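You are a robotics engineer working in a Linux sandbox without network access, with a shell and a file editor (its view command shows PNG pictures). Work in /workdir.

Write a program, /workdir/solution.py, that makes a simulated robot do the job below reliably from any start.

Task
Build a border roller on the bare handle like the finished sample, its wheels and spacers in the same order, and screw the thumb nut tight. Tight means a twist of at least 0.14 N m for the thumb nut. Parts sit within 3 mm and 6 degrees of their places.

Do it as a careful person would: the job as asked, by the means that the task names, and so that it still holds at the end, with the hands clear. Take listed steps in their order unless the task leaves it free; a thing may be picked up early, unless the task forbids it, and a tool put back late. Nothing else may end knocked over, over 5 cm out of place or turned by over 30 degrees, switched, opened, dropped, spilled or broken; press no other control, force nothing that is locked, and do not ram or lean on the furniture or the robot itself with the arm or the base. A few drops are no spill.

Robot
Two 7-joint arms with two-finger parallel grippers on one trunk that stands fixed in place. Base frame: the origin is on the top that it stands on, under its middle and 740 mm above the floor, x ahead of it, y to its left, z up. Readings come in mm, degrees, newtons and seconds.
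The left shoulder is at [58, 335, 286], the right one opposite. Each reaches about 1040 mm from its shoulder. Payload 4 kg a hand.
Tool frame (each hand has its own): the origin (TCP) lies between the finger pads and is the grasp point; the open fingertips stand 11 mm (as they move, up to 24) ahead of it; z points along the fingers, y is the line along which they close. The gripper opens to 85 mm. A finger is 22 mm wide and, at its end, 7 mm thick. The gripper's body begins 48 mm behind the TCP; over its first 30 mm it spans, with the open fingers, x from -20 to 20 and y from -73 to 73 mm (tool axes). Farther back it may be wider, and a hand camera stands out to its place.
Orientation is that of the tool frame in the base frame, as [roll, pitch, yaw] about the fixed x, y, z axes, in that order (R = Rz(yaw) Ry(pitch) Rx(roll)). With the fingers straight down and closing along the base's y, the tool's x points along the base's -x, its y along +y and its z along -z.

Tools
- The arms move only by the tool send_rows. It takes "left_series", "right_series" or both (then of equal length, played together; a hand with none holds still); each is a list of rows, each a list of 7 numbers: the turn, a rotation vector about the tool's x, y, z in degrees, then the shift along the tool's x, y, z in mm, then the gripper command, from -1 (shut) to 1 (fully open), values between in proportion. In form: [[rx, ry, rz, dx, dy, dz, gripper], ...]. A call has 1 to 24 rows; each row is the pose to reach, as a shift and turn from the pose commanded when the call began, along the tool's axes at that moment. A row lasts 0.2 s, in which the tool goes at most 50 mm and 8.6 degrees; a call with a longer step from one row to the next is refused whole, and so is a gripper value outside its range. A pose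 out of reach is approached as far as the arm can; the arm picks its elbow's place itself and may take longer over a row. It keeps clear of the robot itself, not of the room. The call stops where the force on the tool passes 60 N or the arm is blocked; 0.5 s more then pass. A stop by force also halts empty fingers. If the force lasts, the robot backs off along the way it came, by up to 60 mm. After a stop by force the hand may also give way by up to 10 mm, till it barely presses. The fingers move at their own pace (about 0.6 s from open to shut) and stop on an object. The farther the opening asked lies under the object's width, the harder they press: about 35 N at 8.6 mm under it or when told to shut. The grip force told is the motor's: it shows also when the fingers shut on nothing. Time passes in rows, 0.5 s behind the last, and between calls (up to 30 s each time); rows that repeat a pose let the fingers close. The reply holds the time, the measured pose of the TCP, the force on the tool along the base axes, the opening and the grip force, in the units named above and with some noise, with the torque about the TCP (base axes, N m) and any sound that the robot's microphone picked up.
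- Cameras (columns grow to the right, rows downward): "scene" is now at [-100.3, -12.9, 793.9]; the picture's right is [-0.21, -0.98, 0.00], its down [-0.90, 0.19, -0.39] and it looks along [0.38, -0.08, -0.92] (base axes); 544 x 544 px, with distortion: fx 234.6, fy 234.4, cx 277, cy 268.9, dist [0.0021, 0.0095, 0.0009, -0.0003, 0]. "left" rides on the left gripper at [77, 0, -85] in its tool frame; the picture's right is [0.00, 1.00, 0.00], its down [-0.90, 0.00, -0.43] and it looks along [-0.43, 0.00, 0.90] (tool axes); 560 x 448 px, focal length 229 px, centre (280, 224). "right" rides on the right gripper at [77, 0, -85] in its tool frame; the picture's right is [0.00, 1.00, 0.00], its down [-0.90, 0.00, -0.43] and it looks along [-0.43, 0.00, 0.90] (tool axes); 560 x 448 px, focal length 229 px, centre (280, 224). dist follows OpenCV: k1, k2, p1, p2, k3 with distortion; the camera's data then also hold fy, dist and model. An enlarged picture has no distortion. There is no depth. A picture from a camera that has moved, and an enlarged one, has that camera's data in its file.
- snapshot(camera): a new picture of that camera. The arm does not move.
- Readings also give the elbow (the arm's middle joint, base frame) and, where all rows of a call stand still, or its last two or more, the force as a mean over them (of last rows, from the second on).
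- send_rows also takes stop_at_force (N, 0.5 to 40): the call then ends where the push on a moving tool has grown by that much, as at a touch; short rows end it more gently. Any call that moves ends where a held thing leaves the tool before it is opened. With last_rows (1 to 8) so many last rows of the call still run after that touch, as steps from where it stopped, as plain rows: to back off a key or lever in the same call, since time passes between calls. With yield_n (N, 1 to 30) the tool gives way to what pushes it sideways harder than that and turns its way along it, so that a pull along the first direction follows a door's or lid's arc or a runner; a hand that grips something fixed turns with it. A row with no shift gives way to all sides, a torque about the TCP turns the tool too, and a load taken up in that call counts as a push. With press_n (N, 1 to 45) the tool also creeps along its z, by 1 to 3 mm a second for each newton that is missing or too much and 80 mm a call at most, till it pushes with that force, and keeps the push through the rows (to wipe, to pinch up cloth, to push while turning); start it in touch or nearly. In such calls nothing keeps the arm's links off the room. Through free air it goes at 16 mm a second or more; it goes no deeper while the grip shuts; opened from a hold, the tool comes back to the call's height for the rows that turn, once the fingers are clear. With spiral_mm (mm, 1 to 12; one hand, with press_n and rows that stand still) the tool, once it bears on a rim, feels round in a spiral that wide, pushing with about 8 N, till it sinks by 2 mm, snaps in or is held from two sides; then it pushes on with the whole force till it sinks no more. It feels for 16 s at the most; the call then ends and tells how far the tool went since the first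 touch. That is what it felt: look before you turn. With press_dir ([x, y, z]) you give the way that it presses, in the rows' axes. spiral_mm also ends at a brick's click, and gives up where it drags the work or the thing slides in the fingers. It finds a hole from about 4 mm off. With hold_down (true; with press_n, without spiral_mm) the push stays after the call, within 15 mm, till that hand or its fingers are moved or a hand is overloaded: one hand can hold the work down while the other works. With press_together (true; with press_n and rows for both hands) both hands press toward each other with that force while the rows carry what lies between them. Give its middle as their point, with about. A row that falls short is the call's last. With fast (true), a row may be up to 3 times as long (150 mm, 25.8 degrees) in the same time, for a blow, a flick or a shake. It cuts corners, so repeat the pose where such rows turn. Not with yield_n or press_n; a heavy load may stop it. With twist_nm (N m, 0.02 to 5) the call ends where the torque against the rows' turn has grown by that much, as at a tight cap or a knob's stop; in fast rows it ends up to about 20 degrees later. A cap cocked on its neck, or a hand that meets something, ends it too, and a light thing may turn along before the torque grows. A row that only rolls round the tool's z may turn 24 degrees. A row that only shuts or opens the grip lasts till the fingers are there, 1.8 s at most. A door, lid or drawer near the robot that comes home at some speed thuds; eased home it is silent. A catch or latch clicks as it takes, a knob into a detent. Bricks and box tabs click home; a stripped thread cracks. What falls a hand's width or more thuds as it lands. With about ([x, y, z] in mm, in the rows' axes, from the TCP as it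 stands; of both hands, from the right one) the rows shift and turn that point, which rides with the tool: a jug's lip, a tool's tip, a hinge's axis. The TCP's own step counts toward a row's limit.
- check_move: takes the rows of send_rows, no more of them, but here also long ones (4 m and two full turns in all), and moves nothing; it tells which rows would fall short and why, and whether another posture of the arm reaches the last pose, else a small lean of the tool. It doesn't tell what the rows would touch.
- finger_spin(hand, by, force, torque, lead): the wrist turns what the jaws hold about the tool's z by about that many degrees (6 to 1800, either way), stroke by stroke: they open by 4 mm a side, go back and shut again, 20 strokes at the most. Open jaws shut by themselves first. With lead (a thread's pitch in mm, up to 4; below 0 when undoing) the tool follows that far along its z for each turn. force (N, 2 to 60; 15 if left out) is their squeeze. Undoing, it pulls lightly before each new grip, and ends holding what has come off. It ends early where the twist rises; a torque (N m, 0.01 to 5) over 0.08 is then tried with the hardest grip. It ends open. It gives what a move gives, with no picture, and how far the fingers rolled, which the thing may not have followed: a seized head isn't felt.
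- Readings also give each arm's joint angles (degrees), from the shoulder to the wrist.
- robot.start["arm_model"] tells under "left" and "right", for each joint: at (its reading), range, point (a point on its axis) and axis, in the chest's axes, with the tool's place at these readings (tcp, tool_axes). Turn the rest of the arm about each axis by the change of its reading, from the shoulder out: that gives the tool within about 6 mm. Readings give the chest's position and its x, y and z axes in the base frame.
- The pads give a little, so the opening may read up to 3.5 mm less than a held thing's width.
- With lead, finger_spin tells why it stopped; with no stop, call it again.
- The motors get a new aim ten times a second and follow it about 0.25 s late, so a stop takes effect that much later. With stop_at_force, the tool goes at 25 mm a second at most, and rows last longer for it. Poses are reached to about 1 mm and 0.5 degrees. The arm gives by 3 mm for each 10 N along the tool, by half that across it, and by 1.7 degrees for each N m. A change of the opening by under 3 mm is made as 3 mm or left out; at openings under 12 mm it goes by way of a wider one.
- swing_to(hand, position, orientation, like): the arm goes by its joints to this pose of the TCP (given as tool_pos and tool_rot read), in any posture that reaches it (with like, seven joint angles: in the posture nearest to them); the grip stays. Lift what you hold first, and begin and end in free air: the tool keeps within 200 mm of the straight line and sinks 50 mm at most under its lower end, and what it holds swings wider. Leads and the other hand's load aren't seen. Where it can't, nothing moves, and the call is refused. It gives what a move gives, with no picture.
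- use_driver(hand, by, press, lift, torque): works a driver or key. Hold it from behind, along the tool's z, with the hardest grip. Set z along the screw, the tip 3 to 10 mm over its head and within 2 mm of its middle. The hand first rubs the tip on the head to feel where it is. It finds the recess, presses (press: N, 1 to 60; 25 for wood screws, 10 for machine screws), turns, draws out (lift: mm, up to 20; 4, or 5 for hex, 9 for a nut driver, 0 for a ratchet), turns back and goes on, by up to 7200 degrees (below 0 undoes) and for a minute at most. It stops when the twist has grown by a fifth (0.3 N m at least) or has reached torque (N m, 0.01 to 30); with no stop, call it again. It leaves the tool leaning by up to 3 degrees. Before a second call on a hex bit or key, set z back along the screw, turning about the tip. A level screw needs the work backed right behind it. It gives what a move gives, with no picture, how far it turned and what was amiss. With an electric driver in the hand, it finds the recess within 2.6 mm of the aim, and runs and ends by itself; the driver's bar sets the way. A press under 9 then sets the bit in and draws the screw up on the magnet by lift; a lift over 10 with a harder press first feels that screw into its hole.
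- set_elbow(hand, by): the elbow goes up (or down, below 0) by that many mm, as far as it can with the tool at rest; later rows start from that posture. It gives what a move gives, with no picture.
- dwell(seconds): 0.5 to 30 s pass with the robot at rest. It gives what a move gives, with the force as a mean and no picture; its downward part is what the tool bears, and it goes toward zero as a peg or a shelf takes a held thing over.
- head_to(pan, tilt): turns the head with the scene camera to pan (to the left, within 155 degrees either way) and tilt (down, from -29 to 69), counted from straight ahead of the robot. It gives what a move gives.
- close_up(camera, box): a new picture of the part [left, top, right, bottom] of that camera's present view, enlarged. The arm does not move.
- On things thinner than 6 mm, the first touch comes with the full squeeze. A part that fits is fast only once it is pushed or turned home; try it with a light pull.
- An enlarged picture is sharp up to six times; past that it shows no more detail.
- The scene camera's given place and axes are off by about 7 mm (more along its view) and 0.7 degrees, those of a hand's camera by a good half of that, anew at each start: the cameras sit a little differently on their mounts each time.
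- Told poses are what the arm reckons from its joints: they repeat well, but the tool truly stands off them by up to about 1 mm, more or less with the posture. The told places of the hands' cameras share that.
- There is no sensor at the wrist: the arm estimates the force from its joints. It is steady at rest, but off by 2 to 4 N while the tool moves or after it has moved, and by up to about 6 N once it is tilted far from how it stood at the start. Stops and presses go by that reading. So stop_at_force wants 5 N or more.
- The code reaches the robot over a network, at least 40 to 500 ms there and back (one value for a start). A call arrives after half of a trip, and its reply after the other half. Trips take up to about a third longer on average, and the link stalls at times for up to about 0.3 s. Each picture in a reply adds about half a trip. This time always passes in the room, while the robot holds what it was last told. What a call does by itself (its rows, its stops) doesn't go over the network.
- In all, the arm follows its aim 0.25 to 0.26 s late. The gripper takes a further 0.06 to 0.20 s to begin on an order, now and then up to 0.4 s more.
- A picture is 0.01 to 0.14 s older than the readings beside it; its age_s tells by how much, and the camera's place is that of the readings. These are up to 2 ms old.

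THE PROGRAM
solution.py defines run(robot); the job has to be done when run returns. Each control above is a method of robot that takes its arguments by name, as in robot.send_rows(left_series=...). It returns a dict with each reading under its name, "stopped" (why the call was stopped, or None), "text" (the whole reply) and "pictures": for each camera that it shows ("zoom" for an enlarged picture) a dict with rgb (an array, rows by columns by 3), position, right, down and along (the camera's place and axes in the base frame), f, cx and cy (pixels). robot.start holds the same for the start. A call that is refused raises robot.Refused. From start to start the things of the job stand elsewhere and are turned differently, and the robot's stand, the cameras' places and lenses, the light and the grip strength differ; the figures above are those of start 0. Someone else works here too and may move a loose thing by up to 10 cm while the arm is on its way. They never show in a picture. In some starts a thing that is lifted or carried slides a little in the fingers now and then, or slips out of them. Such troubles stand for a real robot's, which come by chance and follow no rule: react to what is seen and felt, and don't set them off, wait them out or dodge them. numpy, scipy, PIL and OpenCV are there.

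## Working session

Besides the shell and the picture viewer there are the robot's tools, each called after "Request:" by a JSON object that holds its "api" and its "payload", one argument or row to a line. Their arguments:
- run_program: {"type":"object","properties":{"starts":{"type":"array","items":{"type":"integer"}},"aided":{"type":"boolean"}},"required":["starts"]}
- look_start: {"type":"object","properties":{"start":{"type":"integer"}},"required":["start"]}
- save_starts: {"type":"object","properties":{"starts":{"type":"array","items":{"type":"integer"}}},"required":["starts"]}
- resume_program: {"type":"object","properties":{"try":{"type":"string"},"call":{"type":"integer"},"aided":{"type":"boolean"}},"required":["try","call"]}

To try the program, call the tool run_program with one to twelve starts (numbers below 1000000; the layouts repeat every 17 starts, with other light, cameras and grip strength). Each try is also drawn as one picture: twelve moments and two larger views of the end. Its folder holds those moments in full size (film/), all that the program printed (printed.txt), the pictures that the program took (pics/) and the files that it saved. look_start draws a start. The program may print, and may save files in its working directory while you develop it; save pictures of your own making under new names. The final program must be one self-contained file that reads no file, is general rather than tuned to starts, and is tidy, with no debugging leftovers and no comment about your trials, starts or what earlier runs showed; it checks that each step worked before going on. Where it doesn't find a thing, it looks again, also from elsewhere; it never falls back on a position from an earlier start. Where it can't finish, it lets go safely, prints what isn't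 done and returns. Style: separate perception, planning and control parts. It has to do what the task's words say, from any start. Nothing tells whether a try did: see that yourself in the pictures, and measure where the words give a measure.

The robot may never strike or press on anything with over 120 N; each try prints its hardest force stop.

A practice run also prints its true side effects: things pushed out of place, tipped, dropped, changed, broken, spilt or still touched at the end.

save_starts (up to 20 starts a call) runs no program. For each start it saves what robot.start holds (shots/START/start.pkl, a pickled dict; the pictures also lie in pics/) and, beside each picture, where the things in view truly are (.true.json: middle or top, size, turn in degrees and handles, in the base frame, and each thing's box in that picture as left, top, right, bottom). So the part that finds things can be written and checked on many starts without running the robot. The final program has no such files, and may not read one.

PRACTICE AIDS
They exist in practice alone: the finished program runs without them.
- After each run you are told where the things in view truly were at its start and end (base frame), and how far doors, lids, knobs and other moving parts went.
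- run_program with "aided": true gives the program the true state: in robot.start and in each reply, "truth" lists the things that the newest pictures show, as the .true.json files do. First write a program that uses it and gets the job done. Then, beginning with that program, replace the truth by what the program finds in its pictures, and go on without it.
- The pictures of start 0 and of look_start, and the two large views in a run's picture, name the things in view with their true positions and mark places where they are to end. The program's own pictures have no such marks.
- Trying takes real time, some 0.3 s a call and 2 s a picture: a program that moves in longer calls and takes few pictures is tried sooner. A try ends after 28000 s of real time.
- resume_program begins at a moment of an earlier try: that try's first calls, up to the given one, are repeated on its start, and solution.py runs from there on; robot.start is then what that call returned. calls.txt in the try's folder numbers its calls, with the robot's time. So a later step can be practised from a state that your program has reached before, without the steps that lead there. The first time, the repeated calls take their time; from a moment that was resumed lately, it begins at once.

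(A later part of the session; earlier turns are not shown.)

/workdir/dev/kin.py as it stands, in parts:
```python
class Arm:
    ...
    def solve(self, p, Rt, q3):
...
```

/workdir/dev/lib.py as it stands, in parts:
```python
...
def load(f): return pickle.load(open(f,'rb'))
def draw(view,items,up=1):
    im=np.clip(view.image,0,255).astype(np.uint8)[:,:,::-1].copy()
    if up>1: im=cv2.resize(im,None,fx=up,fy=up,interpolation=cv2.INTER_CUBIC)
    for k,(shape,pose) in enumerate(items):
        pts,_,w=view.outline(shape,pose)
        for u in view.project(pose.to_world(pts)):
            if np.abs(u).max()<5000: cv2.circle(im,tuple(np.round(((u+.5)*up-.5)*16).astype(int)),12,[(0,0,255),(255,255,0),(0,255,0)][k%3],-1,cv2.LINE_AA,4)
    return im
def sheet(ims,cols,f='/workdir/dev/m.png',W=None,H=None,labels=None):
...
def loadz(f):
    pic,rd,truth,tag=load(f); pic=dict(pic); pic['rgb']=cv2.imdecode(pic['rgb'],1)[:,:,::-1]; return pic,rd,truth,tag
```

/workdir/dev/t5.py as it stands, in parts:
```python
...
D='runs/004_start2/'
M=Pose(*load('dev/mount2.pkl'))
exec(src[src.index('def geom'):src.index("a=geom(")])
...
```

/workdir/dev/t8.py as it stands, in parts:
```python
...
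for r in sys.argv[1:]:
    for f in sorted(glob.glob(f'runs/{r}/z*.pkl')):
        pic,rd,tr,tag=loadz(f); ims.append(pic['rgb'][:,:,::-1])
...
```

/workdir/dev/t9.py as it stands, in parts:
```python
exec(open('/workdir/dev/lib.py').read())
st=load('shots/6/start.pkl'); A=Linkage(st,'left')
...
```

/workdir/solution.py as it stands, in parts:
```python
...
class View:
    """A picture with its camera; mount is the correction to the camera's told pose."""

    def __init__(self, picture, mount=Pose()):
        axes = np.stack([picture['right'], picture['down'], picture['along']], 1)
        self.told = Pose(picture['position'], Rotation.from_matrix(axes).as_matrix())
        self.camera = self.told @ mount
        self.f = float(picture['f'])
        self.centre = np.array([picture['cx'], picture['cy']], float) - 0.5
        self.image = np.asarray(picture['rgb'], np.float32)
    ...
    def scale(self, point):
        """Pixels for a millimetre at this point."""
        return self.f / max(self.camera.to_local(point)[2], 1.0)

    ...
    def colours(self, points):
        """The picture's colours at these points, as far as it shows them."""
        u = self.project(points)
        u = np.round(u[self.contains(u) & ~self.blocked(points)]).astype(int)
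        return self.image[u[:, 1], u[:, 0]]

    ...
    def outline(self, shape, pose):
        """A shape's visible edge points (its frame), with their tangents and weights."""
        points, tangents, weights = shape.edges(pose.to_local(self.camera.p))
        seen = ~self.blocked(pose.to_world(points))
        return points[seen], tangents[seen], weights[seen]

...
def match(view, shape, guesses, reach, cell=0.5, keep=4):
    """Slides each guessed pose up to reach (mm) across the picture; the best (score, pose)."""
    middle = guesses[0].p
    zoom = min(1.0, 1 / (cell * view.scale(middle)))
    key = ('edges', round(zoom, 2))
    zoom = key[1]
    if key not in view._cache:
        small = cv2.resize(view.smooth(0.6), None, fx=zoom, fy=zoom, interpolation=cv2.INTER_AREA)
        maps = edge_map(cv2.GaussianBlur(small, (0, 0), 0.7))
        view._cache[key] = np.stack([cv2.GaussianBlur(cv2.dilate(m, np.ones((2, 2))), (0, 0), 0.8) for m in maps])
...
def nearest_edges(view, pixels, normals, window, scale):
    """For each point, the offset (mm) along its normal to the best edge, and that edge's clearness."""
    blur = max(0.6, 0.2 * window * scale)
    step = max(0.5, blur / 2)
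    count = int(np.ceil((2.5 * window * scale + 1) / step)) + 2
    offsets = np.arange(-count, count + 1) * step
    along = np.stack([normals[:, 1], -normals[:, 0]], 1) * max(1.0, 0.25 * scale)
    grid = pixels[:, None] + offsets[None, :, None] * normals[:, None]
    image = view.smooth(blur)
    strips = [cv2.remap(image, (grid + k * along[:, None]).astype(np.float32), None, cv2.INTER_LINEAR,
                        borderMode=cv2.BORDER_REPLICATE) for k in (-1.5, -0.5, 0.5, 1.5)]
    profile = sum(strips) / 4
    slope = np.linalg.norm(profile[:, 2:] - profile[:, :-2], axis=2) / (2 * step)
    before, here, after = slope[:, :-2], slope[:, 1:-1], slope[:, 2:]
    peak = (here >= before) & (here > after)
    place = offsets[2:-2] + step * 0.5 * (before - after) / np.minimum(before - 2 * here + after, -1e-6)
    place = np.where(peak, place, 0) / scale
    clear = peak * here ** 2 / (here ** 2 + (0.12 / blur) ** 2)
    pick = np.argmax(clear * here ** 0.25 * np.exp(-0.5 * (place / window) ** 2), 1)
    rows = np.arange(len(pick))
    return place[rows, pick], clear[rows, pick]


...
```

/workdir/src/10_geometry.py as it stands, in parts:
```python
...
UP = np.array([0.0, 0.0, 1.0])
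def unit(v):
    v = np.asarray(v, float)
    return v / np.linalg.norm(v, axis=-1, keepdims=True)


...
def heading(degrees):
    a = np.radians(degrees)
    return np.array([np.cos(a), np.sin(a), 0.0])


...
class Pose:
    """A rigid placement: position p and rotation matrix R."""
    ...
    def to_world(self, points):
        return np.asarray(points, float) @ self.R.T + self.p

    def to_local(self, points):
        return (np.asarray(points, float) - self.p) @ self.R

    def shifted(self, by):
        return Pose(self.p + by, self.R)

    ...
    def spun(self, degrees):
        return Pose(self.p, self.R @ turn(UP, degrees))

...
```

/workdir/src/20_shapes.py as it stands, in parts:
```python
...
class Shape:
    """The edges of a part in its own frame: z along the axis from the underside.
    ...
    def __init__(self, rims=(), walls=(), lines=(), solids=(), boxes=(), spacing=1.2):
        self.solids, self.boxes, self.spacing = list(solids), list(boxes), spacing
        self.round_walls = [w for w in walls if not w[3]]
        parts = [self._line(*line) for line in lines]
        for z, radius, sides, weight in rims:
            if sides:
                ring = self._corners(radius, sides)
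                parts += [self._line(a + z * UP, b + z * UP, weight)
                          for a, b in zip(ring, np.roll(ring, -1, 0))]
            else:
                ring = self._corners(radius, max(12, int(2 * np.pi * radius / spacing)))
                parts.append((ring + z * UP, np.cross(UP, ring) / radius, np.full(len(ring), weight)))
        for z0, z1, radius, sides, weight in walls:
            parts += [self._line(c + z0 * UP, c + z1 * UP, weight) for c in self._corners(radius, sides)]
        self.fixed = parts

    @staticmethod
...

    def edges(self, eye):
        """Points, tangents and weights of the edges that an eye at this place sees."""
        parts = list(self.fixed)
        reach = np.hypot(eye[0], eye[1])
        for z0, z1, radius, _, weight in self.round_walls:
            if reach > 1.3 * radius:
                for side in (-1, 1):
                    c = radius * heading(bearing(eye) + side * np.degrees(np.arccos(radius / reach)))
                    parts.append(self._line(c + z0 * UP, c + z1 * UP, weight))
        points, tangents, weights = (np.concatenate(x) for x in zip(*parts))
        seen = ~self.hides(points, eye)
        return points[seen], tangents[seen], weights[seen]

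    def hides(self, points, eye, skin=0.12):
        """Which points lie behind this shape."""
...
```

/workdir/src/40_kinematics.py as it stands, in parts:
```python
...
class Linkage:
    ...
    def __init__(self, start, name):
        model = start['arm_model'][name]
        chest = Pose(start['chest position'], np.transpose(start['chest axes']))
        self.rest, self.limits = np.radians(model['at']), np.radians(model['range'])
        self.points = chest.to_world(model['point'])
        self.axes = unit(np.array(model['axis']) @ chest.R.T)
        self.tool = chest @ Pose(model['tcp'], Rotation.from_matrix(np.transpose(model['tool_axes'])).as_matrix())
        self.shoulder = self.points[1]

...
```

View /workdir/dev/m.png

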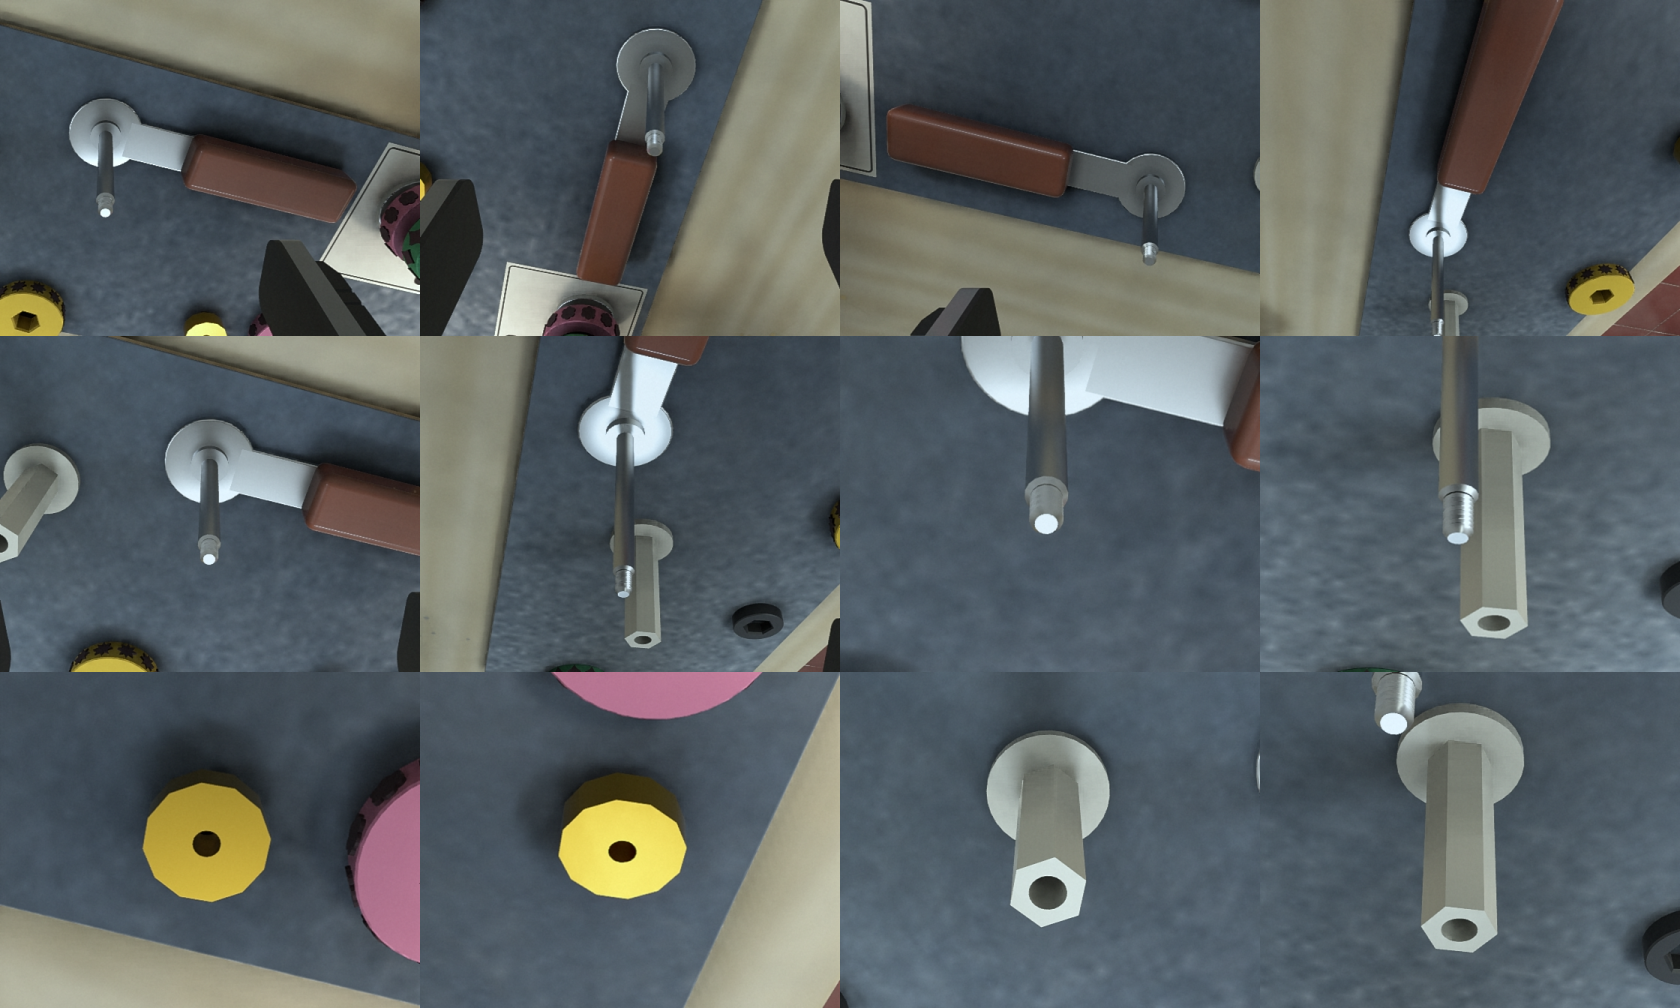

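```bash
cd /workdir; python3 - <<'E'
s=open('src/20_shapes.py').read()
s=s.replace('''    def edges(self, eye):
        """Points, tangents and weights of the edges that an eye at this place sees."""''','''    def edges(self, eye, stride=1):
        """Points, tangents and weights of the edges that an eye at this place sees."""''')
s=s.replace("points, tangents, weights = (np.concatenate(x) for x in zip(*parts))","points, tangents, weights = (np.concatenate(x)[::stride] for x in zip(*parts))")
s=s.replace("        self.fixed = parts\n","        self.fixed = [tuple(np.concatenate(x) for x in zip(*parts))]\n")
s=s.replace("self.solids, self.boxes, self.spacing = list(solids), list(boxes), spacing","self.solids, self.boxes, self.spacing = solids, boxes, spacing")
open('src/20_shapes.py','w').write(s)
E
cat > src/22_parts.py <<'E'
def outline_of(corners, weight):
    return [(a, b, weight) for a, b in zip(corners, np.roll(corners, -1, 0))]


def rectangle(low, high, z, weight):
    return outline_of([(low[0], low[1], z), (high[0], low[1], z), (high[0], high[1], z), (low[0], high[1], z)], weight)


def keyed_ring(radius, height, underside):
    """A chamfered ring with a chamfered six-sided bore."""
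    return Shape(
        rims=[(height, radius - 0.6, 0, 0.5), (height - 0.6, radius, 0, 1.0), (0.6, radius, 0, underside),
              (height, 10.8, 6, 1.5), (height - 1.2, 9.55, 6, 1.5), (1.2, 9.55, 6, 0.7)],
        solids=[(0.6, height - 0.6, radius, 0, 10.6, 6), (1.2, height - 1.2, 12, 0, 9.55, 6),
                (0, height, radius - 0.6, 0, 10.8, 6)])


@dataclass(frozen=True, eq=False)
class Kind:
    """A sort of thing. Its frame has z along its axis, from its underside."""
    name: str
    shape: Shape
    drums: tuple          # its bulk: (z0, z1, radius)
    face: tuple           # a ring that shows its colour: (z, radius)
    period: float = 360   # the turn after which it looks the same
    width: float = 0      # between the fingers
    flats: bool = False   # whether the fingers have to meet its flats

    @property
    def height(self):
        return max(z1 for _, z1, _ in self.drums)

    @property
    def radius(self):
        return max(radius for _, _, radius in self.drums)


BOARD_TOP = 8.0
BOARD_HALF = np.array([330.0, 105.0])
GRIP_BOX = (np.array([50.0, -13.0, 0.0]), np.array([150.0, 13.0, 20.0]))
TANG_BOX = (np.array([12.0, -11.0, 0.0]), np.array([50.0, 11.0, 5.0]))
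AXLE_TIP = 92.0
CORE_SEAT = 8.6
FLANGE = 4.0

BOARD = Shape(lines=rectangle(-BOARD_HALF, BOARD_HALF, BOARD_TOP, 1.0) + rectangle(-BOARD_HALF, BOARD_HALF, 0, 0.5),
              boxes=[((*-BOARD_HALF, 0), (*BOARD_HALF, BOARD_TOP))], spacing=4.0)
GRIP = Shape(lines=rectangle((50.5, -12.5), (149.5, 12.5), 18, 1.0) + rectangle((50.5, -12.5), (149.5, 12.5), 2, 0.7)
             + [((26, y, 4.5), (50, y, 4.5), 1.0) for y in (-11, 11)],
             boxes=[((50.5, -12.5, 2), (149.5, 12.5, 18))], spacing=2.0)

WHEEL = Kind('wheel', keyed_ring(26.0, 14.0, 0.15), ((0, 14, 27.2),), (14, 21), period=60, width=53)
SPACER = Kind('spacer', keyed_ring(16.95, 9.0, 0.6), ((0, 9, 17),), (9, 13.8), period=60, width=34)
COLLAR = Kind('end collar', Shape(rims=[(9, 17.95, 0, 1.0), (9, 4.35, 0, 2.0), (0, 17.95, 0, 0.6)],
                                  solids=[(0, 9, 17.95, 0, 4.35, 0)]),
              ((0, 9, 18),), (9, 11), period=1, width=36)
NUT = Kind('thumb nut', Shape(rims=[(14, 15, 12, 1.0), (14, 3.25, 0, 2.0), (4, 15, 12, 0.6)],
                              solids=[(4, 14, 15, 12, 3.25, 0)]),
           ((0, 14, 15),), (14, 9), period=30, width=29, flats=True)
CORE = Kind('core', Shape(rims=[(64.6, 9.25, 6, 1.5), (64.6, 4.35, 0, 1.5), (FLANGE, 18, 0, 1.0), (0, 18, 0, 0.6),
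                                (0, 4.35, 0, 1.0), (FLANGE, 9.25, 6, 0.3)],
                          walls=[(FLANGE, 64.6, 9.25, 6, 0.3)],
                          solids=[(0, FLANGE, 18, 0, 4.35, 0), (3, 64.6, 9.25, 6, 4.35, 0)]),
            ((0, FLANGE, 18), (0, 64.6, 9.3)), (64.6, 6.3), period=60, width=16, flats=True)
HANDLE = Kind('handle', Shape(rims=[(3.8, 21.9, 0, 1.0), (8.3, 8.9, 0, 0.5), (81.8, 4, 0, 1.0), (AXLE_TIP - 1, 3, 0, 1.5),
                                    (AXLE_TIP, 2, 0, 2.0)],
                              walls=[(9, 81.8, 4, 0, 0.4), (83, AXLE_TIP - 1, 3, 0, 1.5)],
                              solids=[(0, 8.3, 8.9, 0, -1, 0), (8, 81.8, 4, 0, -1, 0), (81, AXLE_TIP - 1, 3, 0, -1, 0)]),
              ((0, 9, 22), (0, AXLE_TIP, 4)), (3.8, 15), period=1, width=26)
SAMPLE = Kind('sample', Shape(rims=[(97, 15, 12, 1.5), (97, 3.25, 0, 2.0), (87, 15, 12, 0.5), (82.4, 17.95, 0, 0.7),
                                    (73.4, 17.95, 0, 0.7), (72.4, 26, 0, 0.4)],
                              solids=[(87, 97, 15, 12, 3.25, 0), (73.4, 82.4, 17.95, 0, -1, 0)]),
              ((0, 73, 27.2), (0, 97, 18)), (97, 9), period=30)


E
cat > src/00_head.py <<'E'
import itertools
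from dataclasses import dataclass

import cv2
import numpy as np
from numpy.lib.stride_tricks import sliding_window_view
from scipy.optimize import least_squares
from scipy.spatial.transform import Rotation

E
cat > src/30_view.py <<'E'
# ----------------------------------------------------------------------------
# Perception: pictures and edge fitting
# ----------------------------------------------------------------------------

EDGE_BINS = 8


class View:
    """A picture with its camera; mount is the correction to the camera's told pose."""

    def __init__(self, picture, mount=Pose()):
        axes = np.stack([picture['right'], picture['down'], picture['along']], 1)
        self.told = Pose(picture['position'], Rotation.from_matrix(axes).as_matrix())
        self.camera = self.told @ mount
        self.f = float(picture['f'])
        self.centre = np.array([picture['cx'], picture['cy']], float) - 0.5
        self.image = np.asarray(picture['rgb'], np.float32)
        self.size = np.array(self.image.shape[1::-1])
        self.blockers = []
        self._smooth, self._edges = {}, {}

    def project(self, points):
        c = self.camera.to_local(points)
        return self.centre + self.f * c[..., :2] / np.maximum(c[..., 2:], 1.0)

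    def point_at(self, pixel, height):
        """The point at this height that a pixel shows."""
        ray = self.camera.R @ np.append((pixel - self.centre) / self.f, 1)
        return self.camera.p + ray * (height - self.camera.p[2]) / min(ray[2], -0.01)

    def scale(self, point):
        """Pixels for a millimetre at this point."""
        return self.f / max(self.camera.to_local(point)[2], 1.0)

    def contains(self, pixels, margin=2):
        return ((pixels > margin) & (pixels < self.size - 1 - margin)).all(-1)

    def smooth(self, sigma):
        sigma = round(max(sigma, 0.6), 1)
        if sigma not in self._smooth:
            self._smooth[sigma] = cv2.GaussianBlur(np.sqrt(self.image + 12), (0, 0), sigma)
        return self._smooth[sigma]

    def edge_maps(self, zoom):
        """For each edge direction, how clearly such an edge lies near each pixel of the shrunk picture."""
        if zoom not in self._edges:
            small = cv2.resize(self.smooth(0.6), None, fx=zoom, fy=zoom, interpolation=cv2.INTER_AREA)
            small = cv2.GaussianBlur(small, (0, 0), 0.7)
            gx, gy = cv2.Scharr(small, -1, 1, 0) / 32, cv2.Scharr(small, -1, 0, 1) / 32
            xx, yy, xy = (gx * gx).sum(2), (gy * gy).sum(2), (gx * gy).sum(2)
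            power, direction = np.hypot(xx - yy, 2 * xy), 0.5 * np.arctan2(2 * xy, xx - yy)
            ridge = (power / (cv2.dilate(power, np.ones((3, 3))) + 1e-9)) ** 2
            strength = ridge * power / (power + max(6 * float(np.median(power)), 0.004))
            maps = [strength * np.cos(direction - k * np.pi / EDGE_BINS) ** 8 for k in range(EDGE_BINS)]
            self._edges[zoom] = np.stack([cv2.GaussianBlur(cv2.dilate(m, np.ones((2, 2))), (0, 0), 0.8) for m in maps])
        return self._edges[zoom]

    def colours(self, points):
        """The picture's colours at these points, as far as it shows them."""
        u = self.project(points)
        u = np.round(u[self.contains(u) & ~self.blocked(points)]).astype(int)
        return self.image[u[:, 1], u[:, 0]]

    def blocked(self, points):
        hidden = np.zeros(len(points), bool)
        for shape, pose in self.blockers:
            hidden |= shape.hides(pose.to_local(points), pose.to_local(self.camera.p))
        return hidden

    def outline(self, shape, pose, stride=1):
        """A shape's visible edge points (its frame), with their tangents and weights."""
        points, tangents, weights = shape.edges(pose.to_local(self.camera.p), stride)
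        seen = ~self.blocked(pose.to_world(points))
        return points[seen], tangents[seen], weights[seen]

    def normals(self, world, tangents):
        u = self.project(world)
        t = unit(self.project(world + 0.05 * tangents) - u + 1e-9)
        return u, np.stack([-t[:, 1], t[:, 0]], 1)


def match(view, shape, guesses, reach, cell=0.5, keep=3, stride=2):
    """Slides each guessed pose up to reach (mm) across the picture; the best (score, pose)."""
    scale = view.scale(guesses[0].p)
    zoom = min(1.0, 2 ** (round(2 * np.log2(1 / (cell * scale))) / 2))
    n = int(np.ceil(reach * scale * zoom))
    maps = np.pad(view.edge_maps(zoom), ((0, 0), (2 * n + 1,) * 2, (2 * n + 1,) * 2), constant_values=0.15)
    windows = sliding_window_view(maps, (2 * n + 1, 2 * n + 1), axis=(1, 2))
    found = []
    for pose in guesses:
        points, tangents, weights = view.outline(shape, pose, stride)
        if len(points) < 6:
            continue
        u, normals = view.normals(pose.to_world(points), tangents @ pose.R.T)
        u = np.clip(np.round((u + 0.5) * zoom).astype(int) + n + 1, 0, np.array(windows.shape[2:0:-1]) - 1)
        bins = np.round(np.arctan2(normals[:, 1], normals[:, 0]) * EDGE_BINS / np.pi).astype(int) % EDGE_BINS
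        total = np.einsum('i,ijk->jk', weights.astype(np.float32), windows[bins, u[:, 1], u[:, 0]])
        y, x = np.unravel_index(np.argmax(total), total.shape)
        middle = pose.to_world(weights @ points / weights.sum())
        moved = view.point_at(view.project(middle) + (np.array([x, y]) - n) / zoom, middle[2])
        found.append((float(total[y, x] / weights.sum()), pose.shifted(moved - middle)))
    return sorted(found, key=lambda item: -item[0])[:keep]


def nearest_edges(view, pixels, normals, window, scale):
    """For each point, the offset (mm) along its normal to the best edge, and that edge's clearness."""
    blur = max(0.6, 0.2 * window * scale)
    step = max(0.5, blur / 2)
    count = int(np.ceil((2.5 * window * scale + 1) / step)) + 2
    offsets = np.arange(-count, count + 1) * step
    along = np.stack([normals[:, 1], -normals[:, 0]], 1) * max(1.0, 0.25 * scale)
    grid = pixels[:, None] + offsets[None, :, None] * normals[:, None]
    image = view.smooth(blur)
    strips = [cv2.remap(image, (grid + k * along[:, None]).astype(np.float32), None, cv2.INTER_LINEAR,
                        borderMode=cv2.BORDER_REPLICATE) for k in (-1.5, -0.5, 0.5, 1.5)]
    profile = sum(strips) / 4
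    slope = np.linalg.norm(profile[:, 2:] - profile[:, :-2], axis=2) / (2 * step)
    before, here, after = slope[:, :-2], slope[:, 1:-1], slope[:, 2:]
    peak = (here >= before) & (here > after)
    place = offsets[2:-2] + step * 0.5 * (before - after) / np.minimum(before - 2 * here + after, -1e-6)
    place = np.where(peak, place, 0) / scale
    clear = peak * here ** 2 / (here ** 2 + (0.12 / blur) ** 2)
    pick = np.argmax(clear * here ** 0.25 * np.exp(-0.5 * (place / window) ** 2), 1)
    rows = np.arange(len(pick))
    return place[rows, pick], clear[rows, pick]


def edge_pulls(view, outline, pose, window):
    """How a view's edges pull at a pose: the normal equations, and the weight that agrees and that is in view."""
    points, tangents, weights = outline
    world = pose.to_world(points)
    pixels, normals = view.normals(world, tangents @ pose.R.T)
    inside = view.contains(pixels)
    if inside.sum() < 8:
        return np.zeros((6, 6)), np.zeros(6), 0.0, 0.0
    world, pixels, normals, weights = world[inside], pixels[inside], normals[inside], weights[inside]
    scale = view.scale(world.mean(0))
    window = max(window, 0.7 / scale)
    offset, clear = nearest_edges(view, pixels, normals, window, scale)
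    agree = weights * clear * np.exp(-0.5 * (offset / (0.7 * window)) ** 2)
    c = view.camera.to_local(world)
    pull = np.column_stack([normals, -(normals * c[:, :2]).sum(1) / c[:, 2]]) @ view.camera.R.T
    J = np.hstack([pull, np.cross(world - pose.p, pull)])
    w = agree * 0.15 / window ** 2
    return (J.T * w) @ J, J.T @ (w * offset), agree.sum(), weights.sum()


def refine(views, shape, pose, windows=(1.2, 0.8, 0.4, 0.2), slack=(5.0, 5.0, 10.0), prior=None):
    """Fits a pose to the pictures' edges. Returns the share of edges that agree, and the pose.

    slack tells how far the prior pose may be off: sideways, in height (mm) and in tilt (degrees).
    """
    prior = prior or pose
    stiffness = 1 / np.array([slack[0], slack[0], slack[1], *np.radians([slack[2], slack[2], 20])]) ** 2
    score = 0.0
    for window in windows:
        outlines = [view.outline(shape, pose) for view in views]
        whole = max(outline[2].sum() for outline in outlines)
        for _ in range(3):
            A, b, agreeing, shown = map(sum, zip(*[edge_pulls(*pair, pose, window) for pair in zip(views, outlines)]))
            score = float(agreeing / max(shown, 0.7 * whole, 1.0))
            away = np.append(prior.p - pose.p, np.cross(pose.axis, prior.axis))
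            step = np.linalg.solve(A + np.diag(stiffness), b + stiffness * away)
            pose = Pose(pose.p + step[:3], Rotation.from_rotvec(step[3:]).as_matrix() @ pose.R)
    return score, pose


def best_fit(view, shape, guesses, reach, cell=0.5, keep=3, **options):
    """The best (score, pose) that the guesses lead to."""
    fits = [refine([view], shape, pose, **options) for _, pose in match(view, shape, guesses, reach, cell, keep)]
    return max(fits, key=lambda fit: fit[0], default=(0.0, guesses[0]))


E
cat > dev/t10.py <<'E'
exec(open('/workdir/dev/lib.py').read())
M=Pose(*load('dev/mount2.pkl')); ims=[]
for n in ['whole0','whole1','whole2','whole4','handle0','handle4','tip0','tip4']:
    v=View(load(f'runs/004_start2/{n}.pkl')[0],M)
    t=time.time()
    s,p=best_fit(v,HANDLE.shape,[Pose([297,78,8])],8,slack=(5,1,.5))
    g=match(v,GRIP,[p.spun(a) for a in range(0,360,2)],0.5,cell=1)
    s2,p2=refine([v],GRIP,g[0][1],slack=(.1,.1,.1),windows=(2,1.2,.8))
    print(n,round(s,2),p.p,round(p.tilt,2),round(g[0][0],2),round(s2,2),round(p2.yaw,2),time.time()-t)
    ims.append(draw(v,[(HANDLE.shape,p),(GRIP,p2)],2))
sheet(ims,4,W=480,H=384)
ims=[]
for r in ['006_start8','006_start13']:
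    for f in sorted(glob.glob(f'runs/{r}/z*.pkl')):
        v=View(loadz(f)[0]); mp=v.edge_maps(0.5)
        b=np.min([cv2.GaussianBlur(m,(0,0),9) for m in mp],0)
        im=cv2.resize(np.clip(b*2000,0,255).astype(np.uint8),(560,448)); ims.append((v.image[:,:,::-1]*.4+cv2.applyColorMap(im,cv2.COLORMAP_JET)*.6).astype(np.uint8))
sheet(ims,4,W=300,H=240,f='dev/m2.png')
E
python3 dev/t10.py
```

```text
whole0 0.69 [295.99  78.16   6.86] 0.25 0.48 0.61 43.79 0.6752355098724365
whole1 0.71 [295.96  77.79   6.77] 0.18 0.49 0.65 45.19 0.3888280391693115
whole2 0.64 [296.45  77.72   6.95] 0.06 0.51 0.63 45.84 0.6408793926239014
whole4 0.53 [295.79  77.85   7.17] 0.18 0.47 0.63 44.07 0.3021872043609619
handle0 0.63 [296.06  78.17   6.63] 0.28 0.4 0.55 41.93 0.25017452239990234
handle4 0.58 [295.69  77.65   7.  ] 0.2 0.32 0.5 -116.29 0.2264690399169922
tip0 0.68 [295.42  78.36   7.65] 0.25 0.23 0.26 45.61 0.1426832675933838
tip4 0.45 [295.96  78.15   7.61] 0.04 0.31 0.46 -115.77 0.12814021110534668
```

View /workdir/dev/m.png

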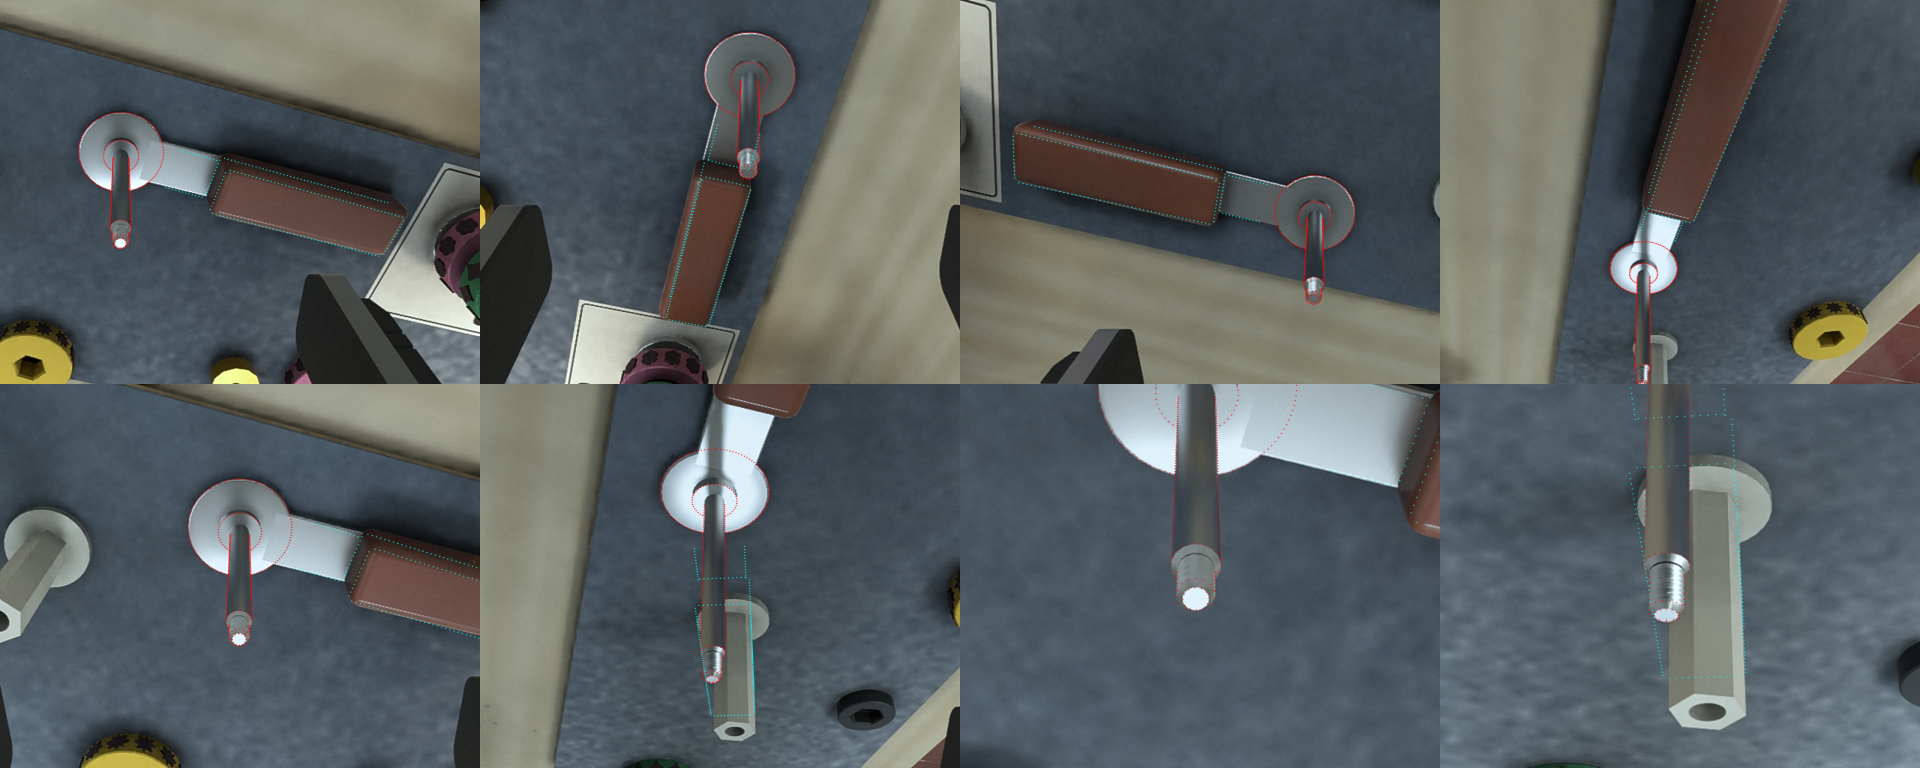

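View /workdir/dev/m2.png

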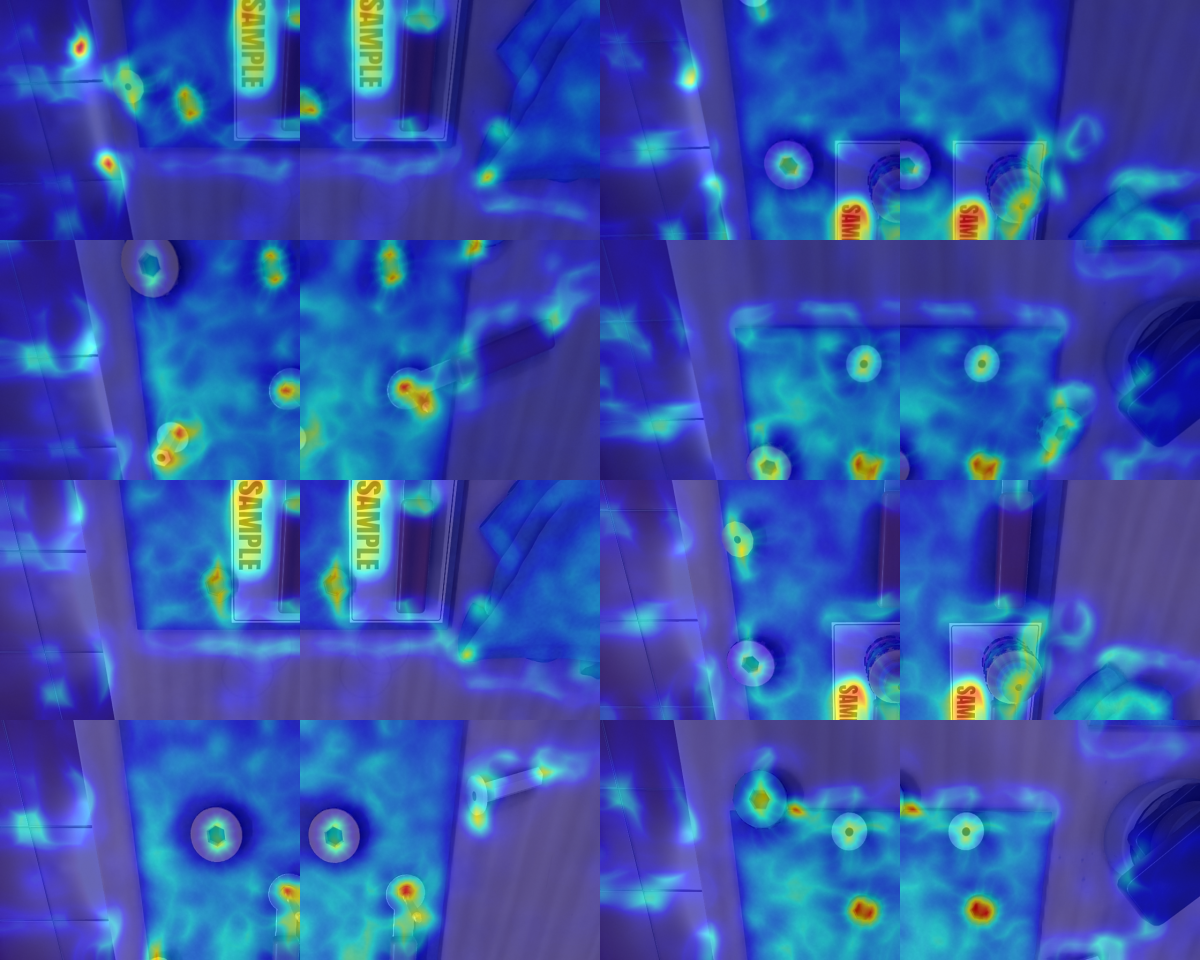

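```bash
cd /workdir; cat > dev/t11.py <<'E'
exec(open('/workdir/dev/lib.py').read())
data=[]
for r in sorted(glob.glob('runs/00[56]_start*')):
    fs=sorted(glob.glob(r+'/z*.pkl'))
    if not fs: continue
    tr=load(r+'/truth.pkl')
    for f in fs:
        pic,rd,t2,tag=loadz(f); tr=tr+[x for x in (t2 or []) if not any(x['name']==y['name'] and np.linalg.norm(np.subtract(x['centre'],y['centre']))<5 for y in tr)]
    for f in fs: data.append((f,View(loadz(f)[0]),tr))
def pts(t):
    n=t['name']; c=np.array(t['centre'],float)
    if n=='roller handle': a=c-64*heading(t['yaw']); return [np.array([a[0],a[1],z]) for z in (12,100)]
    if n=='sample roller': a=c-62*heading(t['yaw']); return [np.array([a[0],a[1],105])]
    if n=='roller core': return [c+UP*32,c-UP*28] if t.get('tilt',0)<50 else [c]
    if any(k in n for k in('wheel','spacer','collar','thumb nut')): return [c+UP*5]
    return []
def prop(v,floor,sig,pre):
    sc=v.scale(v.point_at(v.size/2,10)); z=1/sc
    small=cv2.GaussianBlur(cv2.resize(v.smooth(.6),None,fx=z,fy=z,interpolation=cv2.INTER_AREA),(0,0),pre)
    gx, gy = cv2.Scharr(small, -1, 1, 0) / 32, cv2.Scharr(small, -1, 0, 1) / 32
    xx, yy, xy = (gx * gx).sum(2), (gy * gy).sum(2), (gx * gy).sum(2)
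    p=xx+yy; w=p/(p+floor)**2
    a,b,c=[cv2.GaussianBlur(w*x,(0,0),sig) for x in(xx,yy,xy)]
    m=(a+b-np.hypot(a-b,2*c))/2
    pk=np.argwhere((m==cv2.dilate(m,np.ones((19,19))))&(m>0.003))
    return sorted([(m[y,x],(np.array([x,y])+.5)/z-.5) for y,x in pk],key=lambda t:-t[0]),sc
for floor,sig,pre in [(.05,8,.7),(.15,8,.7),(.05,6,.7),(.05,11,.7),(.02,8,1)]:
    res=[];N=[]
    for f,v,tr in data:
        P,sc=prop(v,floor,sig,pre); N.append([sum(p[0]>th for p in P) for th in(.01,.02,.03)])
        for t in tr:
            q=pts(t)
            if not q or not v.contains(v.project(np.array(q)),25*sc).all(): continue
            d=np.array([min(np.linalg.norm(v.project(x)-p[1])/sc for x in q) for p in P])
            near=[i for i in range(len(P)) if d[i]<22]
            i=min(near,key=lambda i:d[i]) if near else -1
            res.append((P[i][0] if i>=0 else 0,d[i] if i>=0 else 99,i,t['name'],f[5:]))
    print(floor,sig,pre,'peaks',np.mean(N,0),'n',len(res))
    print('   weakest',[(round(float(r[0]),3),r[2],r[3][:12]) for r in sorted(res)[:6]])
    print('   farthest',[(round(r[1]),r[3][:12]) for r in sorted(res,key=lambda r:-r[1])[:12]])
E
python3 dev/t11.py
```

```text
0.05 8 0.7 peaks [29.52 23.94 20.06] n 136
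   weakest [(0.0, -1, 'roller core'), (0.0, -1, 'sample rolle'), (0.0, -1, 'sample rolle'), (0.0, -1, 'sample rolle'), (0.0, -1, 'sample rolle'), (0.0, -1, 'sample rolle')]
   farthest [(99, 'sample rolle'), (99, 'sample rolle'), (99, 'roller core'), (99, 'sample rolle'), (99, 'sample rolle'), (99, 'sample rolle'), (99, 'sample rolle'), (19, 'sample rolle'), (19, 'sample rolle'), (19, 'sample rolle'), (18, 'thumb nut'), (17, 'black spacer')]
0.15 8 0.7 peaks [16.95 14.52 13.7 ] n 136
   weakest [(0.0, -1, 'roller core'), (0.0, -1, 'sample rolle'), (0.0, -1, 'sample rolle'), (0.0, -1, 'sample rolle'), (0.0, -1, 'sample rolle'), (0.0, -1, 'sample rolle')]
   farthest [(99, 'sample rolle'), (99, 'sample rolle'), (99, 'roller core'), (99, 'sample rolle'), (99, 'sample rolle'), (99, 'sample rolle'), (21, 'sample rolle'), (21, 'sample rolle'), (19, 'thumb nut'), (19, 'sample rolle'), (17, 'black spacer'), (17, 'sample rolle')]
0.05 6 0.7 peaks [43.11 34.35 27.88] n 136
   weakest [(0.0, -1, 'roller core'), (0.0, -1, 'sample rolle'), (0.0, -1, 'sample rolle'), (0.0, -1, 'sample rolle'), (0.141, 11, 'roller core'), (0.149, 9, 'sample rolle')]
   farthest [(99, 'sample rolle'), (99, 'roller core'), (99, 'sample rolle'), (99, 'sample rolle'), (20, 'thumb nut'), (19, 'thumb nut'), (17, 'sample rolle'), (15, 'thumb nut'), (14, 'roller core'), (13, 'roller core'), (13, 'roller core'), (12, 'black spacer')]
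0.05 11 0.7 peaks [19.51 17.14 15.14] n 136
   weakest [(0.0, -1, 'end collar'), (0.0, -1, 'end collar'), (0.0, -1, 'end collar'), (0.0, -1, 'end collar'), (0.0, -1, 'roller core'), (0.0, -1, 'sample rolle')]
   farthest [(99, 'sample rolle'), (99, 'sample rolle'), (99, 'end collar'), (99, 'end collar'), (99, 'sample rolle'), (99, 'roller core'), (99, 'sample rolle'), (99, 'end collar'), (99, 'sample rolle'), (99, 'end collar'), (99, 'sample rolle'), (99, 'sample rolle')]
0.02 8 1 peaks [34.8  32.55 29.71] n 136
   weakest [(0.0, -1, 'roller core'), (0.0, -1, 'sample rolle'), (0.0, -1, 'sample rolle'), (0.0, -1, 'sample rolle'), (0.0, -1, 'sample rolle'), (0.0, -1, 'sample rolle')]
   farthest [(99, 'sample rolle'), (99, 'sample rolle'), (99, 'roller core'), (99, 'sample rolle'), (99, 'sample rolle'), (99, 'sample rolle'), (99, 'sample rolle'), (99, 'sample rolle'), (20, 'sample rolle'), (20, 'sample rolle'), (19, 'sample rolle'), (18, 'black spacer')]
```

```bash
cd /workdir; python3 - <<'E'
s=open('src/30_view.py').read()
old=s[s.index("            small = cv2.GaussianBlur(small, (0, 0), 0.7)"):s.index("        return self._edges[zoom]")]
s=s.replace(old,"            self._edges[zoom] = directed_edges(small)\n")
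s=s.replace('''        """For each edge direction, how clearly such an edge lies near each pixel of the shrunk picture."""\n''','')
s=s.replace('''class View:''','''def directed_edges(image, faint=0.004, spread=2):
    """For each edge direction, how clearly such an edge lies near each pixel (0 to 1)."""
    image = cv2.GaussianBlur(image, (0, 0), 0.7)
    gx, gy = cv2.Scharr(image, -1, 1, 0) / 32, cv2.Scharr(image, -1, 0, 1) / 32
    xx, yy, xy = (gx * gx).sum(2), (gy * gy).sum(2), (gx * gy).sum(2)
    power, direction = np.hypot(xx - yy, 2 * xy), 0.5 * np.arctan2(2 * xy, xx - yy)
    ridge = (power / (cv2.dilate(power, np.ones((3, 3))) + 1e-9)) ** 2
    strength = ridge * power / (power + max(6 * float(np.median(power)), faint))
    maps = [strength * np.cos(direction - k * np.pi / EDGE_BINS) ** 8 for k in range(EDGE_BINS)]
    return np.stack([cv2.GaussianBlur(cv2.dilate(m, np.ones((spread, spread))), (0, 0), 0.8) for m in maps])


class View:''')
s=s.replace('''    def colours(self, points):''','''    def from_above(self, height, reach=260):
        """The picture laid on a level plane at a millimetre a pixel, and the place of its first pixel."""
        origin = self.point_at(self.size / 2, height) - [reach, reach, 0]
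        y, x = np.mgrid[:2 * reach, :2 * reach]
        pixels = self.project(origin + np.stack([x, y, 0 * x], -1)).astype(np.float32)
        image = self.smooth(0.4 * self.scale(origin + [reach, reach, 0]))
        return cv2.remap(image, pixels, None, cv2.INTER_LINEAR, borderMode=cv2.BORDER_REPLICATE), origin

    def colours(self, points):''')
open('src/30_view.py','w').write(s)
s=open('dev/t11.py').read()
s=s[:s.index('def prop')]
open('dev/d11.py','w').write(s)
E
cat > dev/t12.py <<'E'
exec(open('/workdir/dev/d11.py').read())
def prop(v,h,radii,faint,spread):
    im,o=v.from_above(h); mp=directed_edges(im,faint,spread)
    best=[]
    for r in radii:
        tot=0
        for k in range(32):
            d=np.round(r*heading(k*360/32)[:2]).astype(int)
            tot=tot+np.roll(mp[int(round(k/32*2*EDGE_BINS))%EDGE_BINS],(-d[1],-d[0]),(0,1))
        best.append(tot/32)
    m=cv2.GaussianBlur(np.max(best,0),(0,0),1)
    pk=np.argwhere((m==cv2.dilate(m,np.ones((21,21))))&(m>0.15))
    out=[(m[y,x],o+[x,y,0]) for y,x in pk]
    return sorted([p for p in out if v.contains(v.project(p[1]),10)],key=lambda t:-t[0])
for faint,spread in [(.03,3),(.03,5),(.08,5),(.015,3)]:
    res=[];N=[];t0=time.time()
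    for f,v,tr in data:
        P=prop(v,15,(14,16,18,21,24,26),faint,spread); N.append([sum(p[0]>th for p in P) for th in(.25,.3,.35,.4,.5)])
        for t in tr:
            q=pts(t)
            if not q or not v.contains(v.project(np.array(q)),45).all(): continue
            q=[v.point_at(v.project(x),15) for x in q]
            d=np.array([min(np.linalg.norm(x-p[1]) for x in q) for p in P]+[99])
            i=d.argmin() if d.min()<10 else -1
            res.append((P[i][0] if i>=0 else 0,d.min(),i,t['name'],f[5:],t.get('tilt')))
    print(faint,spread,'peaks',np.mean(N,0),'n',len(res),(time.time()-t0)/len(data))
    print('   weakest',[(round(float(r[0]),2),int(r[2]),r[3][:12],r[5]) for r in sorted(res)[:12]])
    print('   farthest',[(round(r[1]),r[3][:12]) for r in sorted(res,key=lambda r:-r[1])[:8]])
E
python3 dev/t12.py
```

```text
0.03 3 peaks [22.42 10.54  5.32  3.32  1.77] n 136 0.30907778690258664
   weakest [(0.0, -1, 'sample rolle', 0), (0.0, -1, 'sample rolle', 0), (0.0, -1, 'sample rolle', 0), (0.29, 5, 'roller core', 98), (0.3, 7, 'roller core', 98), (0.33, 6, 'roller handl', 0), (0.52, 1, 'roller handl', 0), (0.52, 1, 'roller handl', 0), (0.55, 1, 'black spacer', 0), (0.56, 1, 'roller handl', 0), (0.56, 2, 'yellow patte', 0), (0.56, 1, 'roller handl', 0)]
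   farthest [(13, 'sample rolle'), (12, 'sample rolle'), (11, 'sample rolle'), (10, 'sample rolle'), (9, 'sample rolle'), (9, 'sample rolle'), (9, 'sample rolle'), (8, 'yellow patte')]
0.03 5 peaks [43.98 32.07 19.39  9.6   3.28] n 136 0.2965574935078621
   weakest [(0.0, -1, 'sample rolle', 0), (0.0, -1, 'roller core', 98), (0.0, -1, 'sample rolle', 0), (0.0, -1, 'sample rolle', 0), (0.0, -1, 'roller core', 98), (0.34, 16, 'roller core', 14), (0.45, 5, 'roller handl', 0), (0.64, 1, 'roller handl', 0), (0.67, 1, 'roller handl', 0), (0.68, 1, 'roller handl', 0), (0.69, 2, 'yellow patte', 0), (0.7, 1, 'black spacer', 0)]
   farthest [(24, 'roller core'), (13, 'sample rolle'), (12, 'sample rolle'), (12, 'roller core'), (11, 'sample rolle'), (10, 'sample rolle'), (9, 'sample rolle'), (8, 'sample rolle')]
0.08 5 peaks [25.88 15.06  8.45  5.56  2.65] n 136 0.313655065993468
   weakest [(0.0, -1, 'sample rolle', 0), (0.0, -1, 'roller core', 98), (0.0, -1, 'sample rolle', 0), (0.0, -1, 'sample rolle', 0), (0.0, -1, 'roller core', 98), (0.31, 12, 'roller core', 14), (0.4, 6, 'roller handl', 0), (0.58, 1, 'roller handl', 0), (0.64, 1, 'black spacer', 0), (0.64, 1, 'black spacer', 0), (0.65, 2, 'black spacer', 0), (0.65, 1, 'black spacer', 0)]
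   farthest [(24, 'roller core'), (13, 'sample rolle'), (12, 'sample rolle'), (12, 'roller core'), (11, 'sample rolle'), (10, 'sample rolle'), (8, 'sample rolle'), (8, 'yellow patte')]
0.015 3 peaks [26.16 12.52  6.02  3.47  1.84] n 136 0.2874584073821704
   weakest [(0.0, -1, 'sample rolle', 0), (0.0, -1, 'sample rolle', 0), (0.0, -1, 'sample rolle', 0), (0.0, -1, 'roller core', 98), (0.31, 7, 'roller core', 98), (0.34, 6, 'roller handl', 0), (0.52, 1, 'roller handl', 0), (0.54, 1, 'roller handl', 0), (0.55, 1, 'black spacer', 0), (0.56, 1, 'roller handl', 0), (0.56, 2, 'yellow patte', 0), (0.56, 1, 'roller handl', 0)]
   farthest [(16, 'roller core'), (13, 'sample rolle'), (12, 'sample rolle'), (11, 'sample rolle'), (10, 'sample rolle'), (9, 'sample rolle'), (9, 'sample rolle'), (9, 'sample rolle')]
```

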